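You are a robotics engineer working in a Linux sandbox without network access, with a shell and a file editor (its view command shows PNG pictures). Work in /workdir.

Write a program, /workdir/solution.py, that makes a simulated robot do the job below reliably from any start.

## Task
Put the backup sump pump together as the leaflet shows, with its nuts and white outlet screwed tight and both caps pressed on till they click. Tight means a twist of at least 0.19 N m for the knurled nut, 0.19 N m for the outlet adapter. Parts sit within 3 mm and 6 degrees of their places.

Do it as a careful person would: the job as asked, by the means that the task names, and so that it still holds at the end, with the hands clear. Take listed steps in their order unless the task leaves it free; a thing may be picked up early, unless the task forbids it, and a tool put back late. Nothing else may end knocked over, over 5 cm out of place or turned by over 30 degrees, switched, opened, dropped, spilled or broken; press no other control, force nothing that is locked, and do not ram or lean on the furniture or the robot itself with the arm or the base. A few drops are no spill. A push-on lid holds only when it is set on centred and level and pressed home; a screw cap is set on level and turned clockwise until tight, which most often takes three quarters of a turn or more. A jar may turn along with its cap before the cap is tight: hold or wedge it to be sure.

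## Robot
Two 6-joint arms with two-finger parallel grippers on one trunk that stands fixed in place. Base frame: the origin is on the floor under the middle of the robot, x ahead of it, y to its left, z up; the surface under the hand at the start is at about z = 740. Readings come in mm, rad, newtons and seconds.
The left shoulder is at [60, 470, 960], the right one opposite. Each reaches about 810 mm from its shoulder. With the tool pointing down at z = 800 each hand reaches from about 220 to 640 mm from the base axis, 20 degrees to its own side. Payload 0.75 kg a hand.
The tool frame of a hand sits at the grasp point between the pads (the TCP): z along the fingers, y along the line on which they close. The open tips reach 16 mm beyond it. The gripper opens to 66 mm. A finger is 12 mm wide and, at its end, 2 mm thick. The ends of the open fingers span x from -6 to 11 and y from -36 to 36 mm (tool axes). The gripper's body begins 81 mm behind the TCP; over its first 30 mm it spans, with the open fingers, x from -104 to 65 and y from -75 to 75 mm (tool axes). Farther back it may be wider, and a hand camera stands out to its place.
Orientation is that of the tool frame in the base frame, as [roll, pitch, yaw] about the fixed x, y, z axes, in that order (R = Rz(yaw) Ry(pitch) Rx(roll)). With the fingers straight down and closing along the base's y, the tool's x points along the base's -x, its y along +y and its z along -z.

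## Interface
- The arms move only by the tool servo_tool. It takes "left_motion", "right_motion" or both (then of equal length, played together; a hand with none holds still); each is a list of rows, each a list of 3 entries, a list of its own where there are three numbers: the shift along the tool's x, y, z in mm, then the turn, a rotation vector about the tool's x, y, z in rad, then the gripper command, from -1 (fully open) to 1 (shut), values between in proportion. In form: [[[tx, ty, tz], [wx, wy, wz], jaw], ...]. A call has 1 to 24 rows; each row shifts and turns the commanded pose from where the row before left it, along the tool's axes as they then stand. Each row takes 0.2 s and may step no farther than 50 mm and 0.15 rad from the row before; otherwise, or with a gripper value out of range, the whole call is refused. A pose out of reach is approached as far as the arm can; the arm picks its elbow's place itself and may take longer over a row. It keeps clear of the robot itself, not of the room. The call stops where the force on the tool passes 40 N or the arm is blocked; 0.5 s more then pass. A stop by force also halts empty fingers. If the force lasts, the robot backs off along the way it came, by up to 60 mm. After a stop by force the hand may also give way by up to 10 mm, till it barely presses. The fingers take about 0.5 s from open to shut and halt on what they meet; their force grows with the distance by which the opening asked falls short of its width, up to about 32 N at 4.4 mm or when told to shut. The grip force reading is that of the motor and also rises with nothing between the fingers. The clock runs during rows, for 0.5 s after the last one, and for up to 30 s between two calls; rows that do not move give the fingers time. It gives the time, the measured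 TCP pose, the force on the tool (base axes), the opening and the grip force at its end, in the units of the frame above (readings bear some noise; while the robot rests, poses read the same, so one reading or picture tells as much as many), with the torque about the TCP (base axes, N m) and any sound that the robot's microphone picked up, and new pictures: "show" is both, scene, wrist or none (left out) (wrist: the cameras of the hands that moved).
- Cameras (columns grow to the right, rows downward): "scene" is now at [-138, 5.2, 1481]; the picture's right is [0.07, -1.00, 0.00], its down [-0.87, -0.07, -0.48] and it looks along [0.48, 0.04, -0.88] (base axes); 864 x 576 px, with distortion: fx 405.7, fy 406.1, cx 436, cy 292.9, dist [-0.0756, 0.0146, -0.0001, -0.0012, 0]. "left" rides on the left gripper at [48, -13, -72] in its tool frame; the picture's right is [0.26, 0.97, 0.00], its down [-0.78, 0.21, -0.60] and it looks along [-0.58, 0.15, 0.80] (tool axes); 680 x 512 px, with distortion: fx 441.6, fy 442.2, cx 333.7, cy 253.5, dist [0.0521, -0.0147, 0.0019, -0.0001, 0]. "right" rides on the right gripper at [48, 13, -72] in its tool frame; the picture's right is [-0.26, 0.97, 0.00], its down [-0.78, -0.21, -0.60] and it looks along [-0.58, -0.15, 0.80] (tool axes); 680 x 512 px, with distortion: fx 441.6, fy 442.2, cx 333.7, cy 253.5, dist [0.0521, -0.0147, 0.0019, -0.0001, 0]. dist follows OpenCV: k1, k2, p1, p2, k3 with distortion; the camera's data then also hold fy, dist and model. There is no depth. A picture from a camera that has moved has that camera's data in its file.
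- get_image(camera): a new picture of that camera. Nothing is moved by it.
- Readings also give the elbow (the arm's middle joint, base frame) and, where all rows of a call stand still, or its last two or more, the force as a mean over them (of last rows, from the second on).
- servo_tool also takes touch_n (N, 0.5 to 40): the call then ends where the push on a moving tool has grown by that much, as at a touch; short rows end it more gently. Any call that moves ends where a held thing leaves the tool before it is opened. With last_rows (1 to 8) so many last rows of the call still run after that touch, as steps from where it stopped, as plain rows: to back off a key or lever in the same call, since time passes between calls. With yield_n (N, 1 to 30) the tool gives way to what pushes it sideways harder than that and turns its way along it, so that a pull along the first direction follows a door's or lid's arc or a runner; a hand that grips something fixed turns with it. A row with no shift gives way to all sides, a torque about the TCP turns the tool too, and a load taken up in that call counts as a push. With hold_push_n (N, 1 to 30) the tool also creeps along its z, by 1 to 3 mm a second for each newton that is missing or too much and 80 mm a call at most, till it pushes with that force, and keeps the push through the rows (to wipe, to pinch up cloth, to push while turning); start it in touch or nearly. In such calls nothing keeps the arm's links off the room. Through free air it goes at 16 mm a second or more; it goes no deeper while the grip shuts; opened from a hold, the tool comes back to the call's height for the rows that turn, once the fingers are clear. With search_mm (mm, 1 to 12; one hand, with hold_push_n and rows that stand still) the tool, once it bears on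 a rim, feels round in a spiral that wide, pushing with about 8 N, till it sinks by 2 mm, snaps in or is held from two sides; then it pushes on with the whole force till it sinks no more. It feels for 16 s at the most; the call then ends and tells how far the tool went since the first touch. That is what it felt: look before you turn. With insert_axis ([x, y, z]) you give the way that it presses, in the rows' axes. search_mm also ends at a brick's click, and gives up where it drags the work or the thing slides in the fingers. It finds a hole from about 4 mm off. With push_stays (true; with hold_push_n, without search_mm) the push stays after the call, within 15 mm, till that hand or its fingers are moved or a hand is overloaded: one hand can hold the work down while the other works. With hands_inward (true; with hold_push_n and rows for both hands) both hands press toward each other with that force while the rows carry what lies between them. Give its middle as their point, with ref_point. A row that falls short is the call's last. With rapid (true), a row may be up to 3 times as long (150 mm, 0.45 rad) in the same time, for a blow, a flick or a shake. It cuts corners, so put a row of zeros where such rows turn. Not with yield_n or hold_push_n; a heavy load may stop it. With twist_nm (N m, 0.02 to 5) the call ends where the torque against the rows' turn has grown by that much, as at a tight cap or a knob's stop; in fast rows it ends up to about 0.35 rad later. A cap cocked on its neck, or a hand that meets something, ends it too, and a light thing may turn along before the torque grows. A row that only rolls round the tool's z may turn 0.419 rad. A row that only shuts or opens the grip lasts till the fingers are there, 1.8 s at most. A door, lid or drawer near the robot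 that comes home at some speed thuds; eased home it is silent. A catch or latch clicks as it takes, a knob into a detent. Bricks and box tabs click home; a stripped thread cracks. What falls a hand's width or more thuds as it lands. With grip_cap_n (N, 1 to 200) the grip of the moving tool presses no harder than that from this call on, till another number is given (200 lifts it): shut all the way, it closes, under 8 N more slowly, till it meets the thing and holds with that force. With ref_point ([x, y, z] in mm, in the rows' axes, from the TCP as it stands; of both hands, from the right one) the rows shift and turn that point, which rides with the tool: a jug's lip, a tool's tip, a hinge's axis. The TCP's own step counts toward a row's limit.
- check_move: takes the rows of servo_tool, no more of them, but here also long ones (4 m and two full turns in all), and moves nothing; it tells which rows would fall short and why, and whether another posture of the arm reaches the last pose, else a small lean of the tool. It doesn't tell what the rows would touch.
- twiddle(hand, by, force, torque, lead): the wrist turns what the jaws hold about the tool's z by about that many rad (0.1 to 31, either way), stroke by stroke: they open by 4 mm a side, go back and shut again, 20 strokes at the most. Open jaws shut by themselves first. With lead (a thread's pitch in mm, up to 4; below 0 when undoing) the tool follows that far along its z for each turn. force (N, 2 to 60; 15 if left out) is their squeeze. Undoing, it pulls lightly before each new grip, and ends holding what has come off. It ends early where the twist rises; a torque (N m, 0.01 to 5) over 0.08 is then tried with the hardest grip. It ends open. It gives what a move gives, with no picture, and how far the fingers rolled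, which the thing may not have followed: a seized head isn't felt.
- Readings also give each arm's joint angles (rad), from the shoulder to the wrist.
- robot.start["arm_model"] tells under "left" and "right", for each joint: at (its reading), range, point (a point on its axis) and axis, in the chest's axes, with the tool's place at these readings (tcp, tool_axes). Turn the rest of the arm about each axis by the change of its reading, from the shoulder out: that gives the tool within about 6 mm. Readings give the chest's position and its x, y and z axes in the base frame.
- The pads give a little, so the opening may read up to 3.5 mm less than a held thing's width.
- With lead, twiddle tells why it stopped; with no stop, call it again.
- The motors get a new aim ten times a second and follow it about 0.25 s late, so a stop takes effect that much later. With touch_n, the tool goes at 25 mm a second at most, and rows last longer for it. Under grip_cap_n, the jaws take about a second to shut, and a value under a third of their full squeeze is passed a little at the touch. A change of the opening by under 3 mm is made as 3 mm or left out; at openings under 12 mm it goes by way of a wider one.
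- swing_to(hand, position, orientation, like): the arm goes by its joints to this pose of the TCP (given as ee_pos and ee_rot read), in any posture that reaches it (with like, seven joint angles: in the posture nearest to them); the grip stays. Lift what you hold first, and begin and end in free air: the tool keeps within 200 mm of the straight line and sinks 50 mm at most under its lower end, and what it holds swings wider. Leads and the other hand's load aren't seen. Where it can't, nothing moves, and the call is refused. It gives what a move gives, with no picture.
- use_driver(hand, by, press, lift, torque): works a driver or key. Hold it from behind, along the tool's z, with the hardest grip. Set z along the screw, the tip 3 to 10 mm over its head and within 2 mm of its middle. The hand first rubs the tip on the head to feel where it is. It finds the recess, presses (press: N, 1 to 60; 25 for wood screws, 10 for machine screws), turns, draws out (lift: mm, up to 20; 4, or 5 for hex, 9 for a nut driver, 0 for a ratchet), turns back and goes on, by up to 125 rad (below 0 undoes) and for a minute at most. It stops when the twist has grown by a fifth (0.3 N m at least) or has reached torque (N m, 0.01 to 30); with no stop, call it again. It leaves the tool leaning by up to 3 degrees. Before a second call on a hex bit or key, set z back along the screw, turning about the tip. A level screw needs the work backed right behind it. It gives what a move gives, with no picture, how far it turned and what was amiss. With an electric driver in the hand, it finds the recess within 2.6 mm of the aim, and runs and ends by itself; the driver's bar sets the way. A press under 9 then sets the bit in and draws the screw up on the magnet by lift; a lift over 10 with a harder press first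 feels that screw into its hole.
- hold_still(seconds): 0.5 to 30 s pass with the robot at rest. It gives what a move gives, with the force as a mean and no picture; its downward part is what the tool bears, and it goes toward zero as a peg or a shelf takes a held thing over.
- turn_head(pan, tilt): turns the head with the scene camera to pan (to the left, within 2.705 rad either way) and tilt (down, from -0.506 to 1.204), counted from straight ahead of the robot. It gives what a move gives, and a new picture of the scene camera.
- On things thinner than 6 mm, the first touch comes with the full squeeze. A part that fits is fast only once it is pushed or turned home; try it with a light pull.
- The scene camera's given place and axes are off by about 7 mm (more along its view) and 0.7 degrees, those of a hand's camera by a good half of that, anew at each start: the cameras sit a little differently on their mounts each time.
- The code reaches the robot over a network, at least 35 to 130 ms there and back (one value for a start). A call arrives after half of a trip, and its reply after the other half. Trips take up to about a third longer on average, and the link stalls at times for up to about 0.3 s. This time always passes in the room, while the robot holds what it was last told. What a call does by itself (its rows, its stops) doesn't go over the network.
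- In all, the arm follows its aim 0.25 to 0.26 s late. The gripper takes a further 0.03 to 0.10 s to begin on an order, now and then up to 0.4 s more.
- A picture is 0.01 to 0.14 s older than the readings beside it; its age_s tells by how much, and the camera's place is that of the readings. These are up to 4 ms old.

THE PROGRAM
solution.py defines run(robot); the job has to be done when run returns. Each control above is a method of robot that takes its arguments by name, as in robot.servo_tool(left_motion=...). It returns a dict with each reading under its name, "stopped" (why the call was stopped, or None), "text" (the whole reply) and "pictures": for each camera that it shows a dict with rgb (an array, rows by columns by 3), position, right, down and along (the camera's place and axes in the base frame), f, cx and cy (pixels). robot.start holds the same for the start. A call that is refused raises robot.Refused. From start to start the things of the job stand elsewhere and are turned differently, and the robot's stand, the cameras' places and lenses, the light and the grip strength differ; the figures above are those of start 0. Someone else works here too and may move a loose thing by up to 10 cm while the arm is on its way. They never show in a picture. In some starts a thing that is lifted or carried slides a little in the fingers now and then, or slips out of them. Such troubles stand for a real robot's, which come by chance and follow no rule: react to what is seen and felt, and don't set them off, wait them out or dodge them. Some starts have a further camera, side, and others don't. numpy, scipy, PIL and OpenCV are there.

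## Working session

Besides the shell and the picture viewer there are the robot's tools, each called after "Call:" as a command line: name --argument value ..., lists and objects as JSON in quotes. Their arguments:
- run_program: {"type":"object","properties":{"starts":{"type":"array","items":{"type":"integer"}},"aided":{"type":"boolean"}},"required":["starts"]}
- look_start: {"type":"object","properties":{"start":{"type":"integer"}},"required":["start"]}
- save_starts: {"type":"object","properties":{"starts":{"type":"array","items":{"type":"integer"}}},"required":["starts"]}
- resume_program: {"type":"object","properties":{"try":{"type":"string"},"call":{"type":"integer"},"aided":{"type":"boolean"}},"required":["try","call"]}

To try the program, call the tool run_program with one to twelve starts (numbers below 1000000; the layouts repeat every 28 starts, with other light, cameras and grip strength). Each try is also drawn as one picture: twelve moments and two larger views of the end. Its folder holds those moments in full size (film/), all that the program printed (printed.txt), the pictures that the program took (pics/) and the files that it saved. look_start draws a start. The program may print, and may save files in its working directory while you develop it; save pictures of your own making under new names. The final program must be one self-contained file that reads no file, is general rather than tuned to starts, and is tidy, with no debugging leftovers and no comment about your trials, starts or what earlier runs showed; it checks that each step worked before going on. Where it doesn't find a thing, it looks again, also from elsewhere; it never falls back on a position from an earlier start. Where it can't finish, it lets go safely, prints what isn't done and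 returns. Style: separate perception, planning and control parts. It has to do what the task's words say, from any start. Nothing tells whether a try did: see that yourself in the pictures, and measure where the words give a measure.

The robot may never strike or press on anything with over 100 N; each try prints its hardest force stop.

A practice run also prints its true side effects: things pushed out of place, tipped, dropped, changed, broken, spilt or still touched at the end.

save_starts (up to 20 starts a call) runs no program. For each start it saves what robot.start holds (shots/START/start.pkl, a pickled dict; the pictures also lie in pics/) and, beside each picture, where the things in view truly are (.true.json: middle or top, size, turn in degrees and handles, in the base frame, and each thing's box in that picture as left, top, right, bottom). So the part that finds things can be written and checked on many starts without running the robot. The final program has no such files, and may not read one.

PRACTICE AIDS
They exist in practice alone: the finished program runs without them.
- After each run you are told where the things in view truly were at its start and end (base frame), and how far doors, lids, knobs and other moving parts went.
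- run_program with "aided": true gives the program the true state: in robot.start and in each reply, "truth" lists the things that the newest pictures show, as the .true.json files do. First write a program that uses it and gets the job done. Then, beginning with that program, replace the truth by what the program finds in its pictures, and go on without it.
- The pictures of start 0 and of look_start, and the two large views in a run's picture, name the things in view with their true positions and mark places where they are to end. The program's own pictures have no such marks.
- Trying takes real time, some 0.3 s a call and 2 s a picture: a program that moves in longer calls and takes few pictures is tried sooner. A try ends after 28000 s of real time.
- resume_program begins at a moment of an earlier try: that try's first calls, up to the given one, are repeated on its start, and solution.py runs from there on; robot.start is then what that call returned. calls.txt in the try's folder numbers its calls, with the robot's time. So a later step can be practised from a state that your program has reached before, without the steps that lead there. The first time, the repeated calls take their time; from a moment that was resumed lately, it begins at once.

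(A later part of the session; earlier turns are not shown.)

View /workdir/runs/066_start1056/film.png

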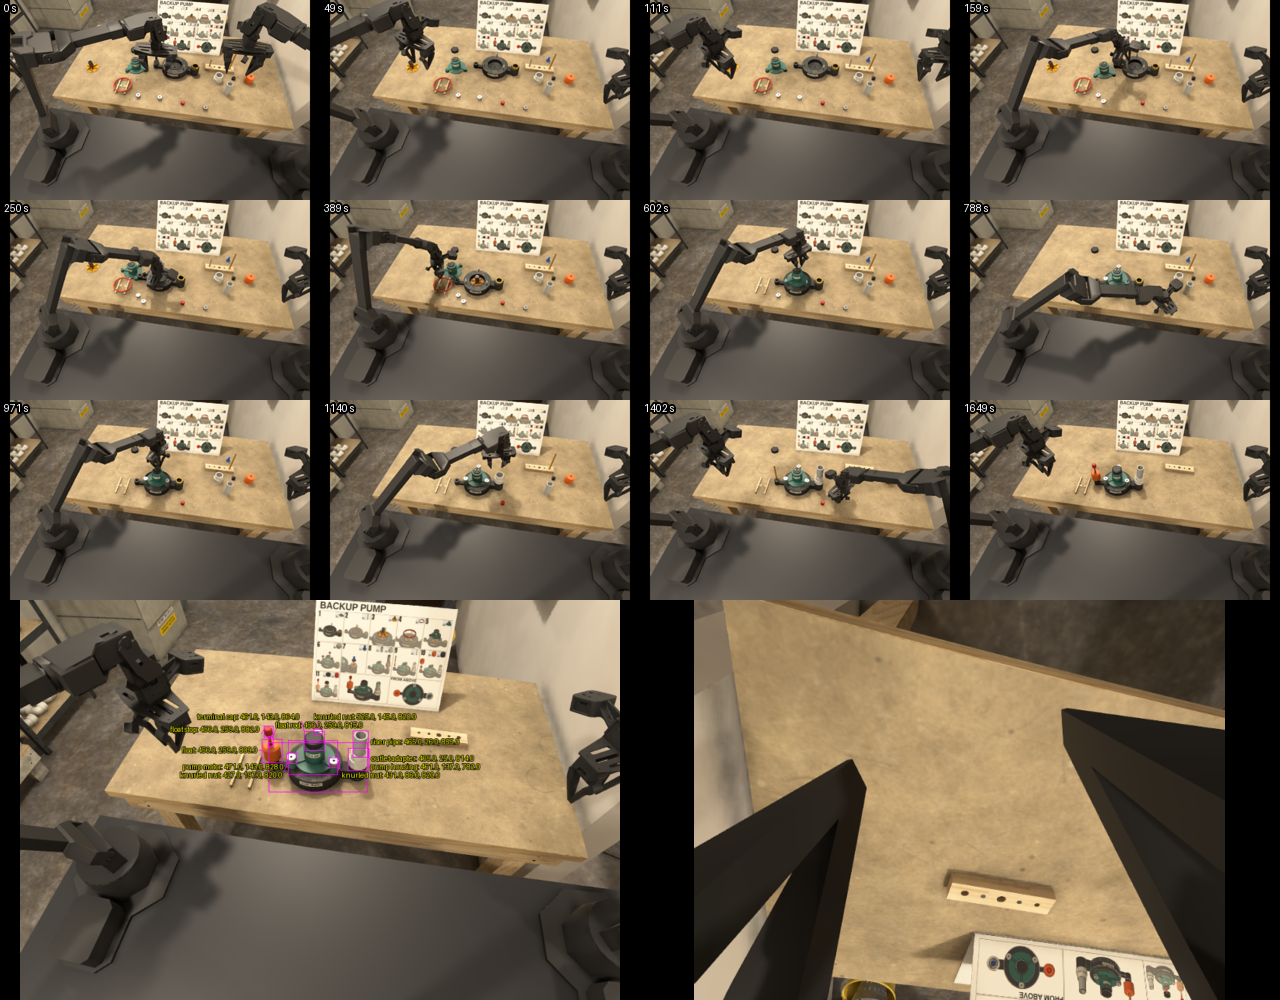

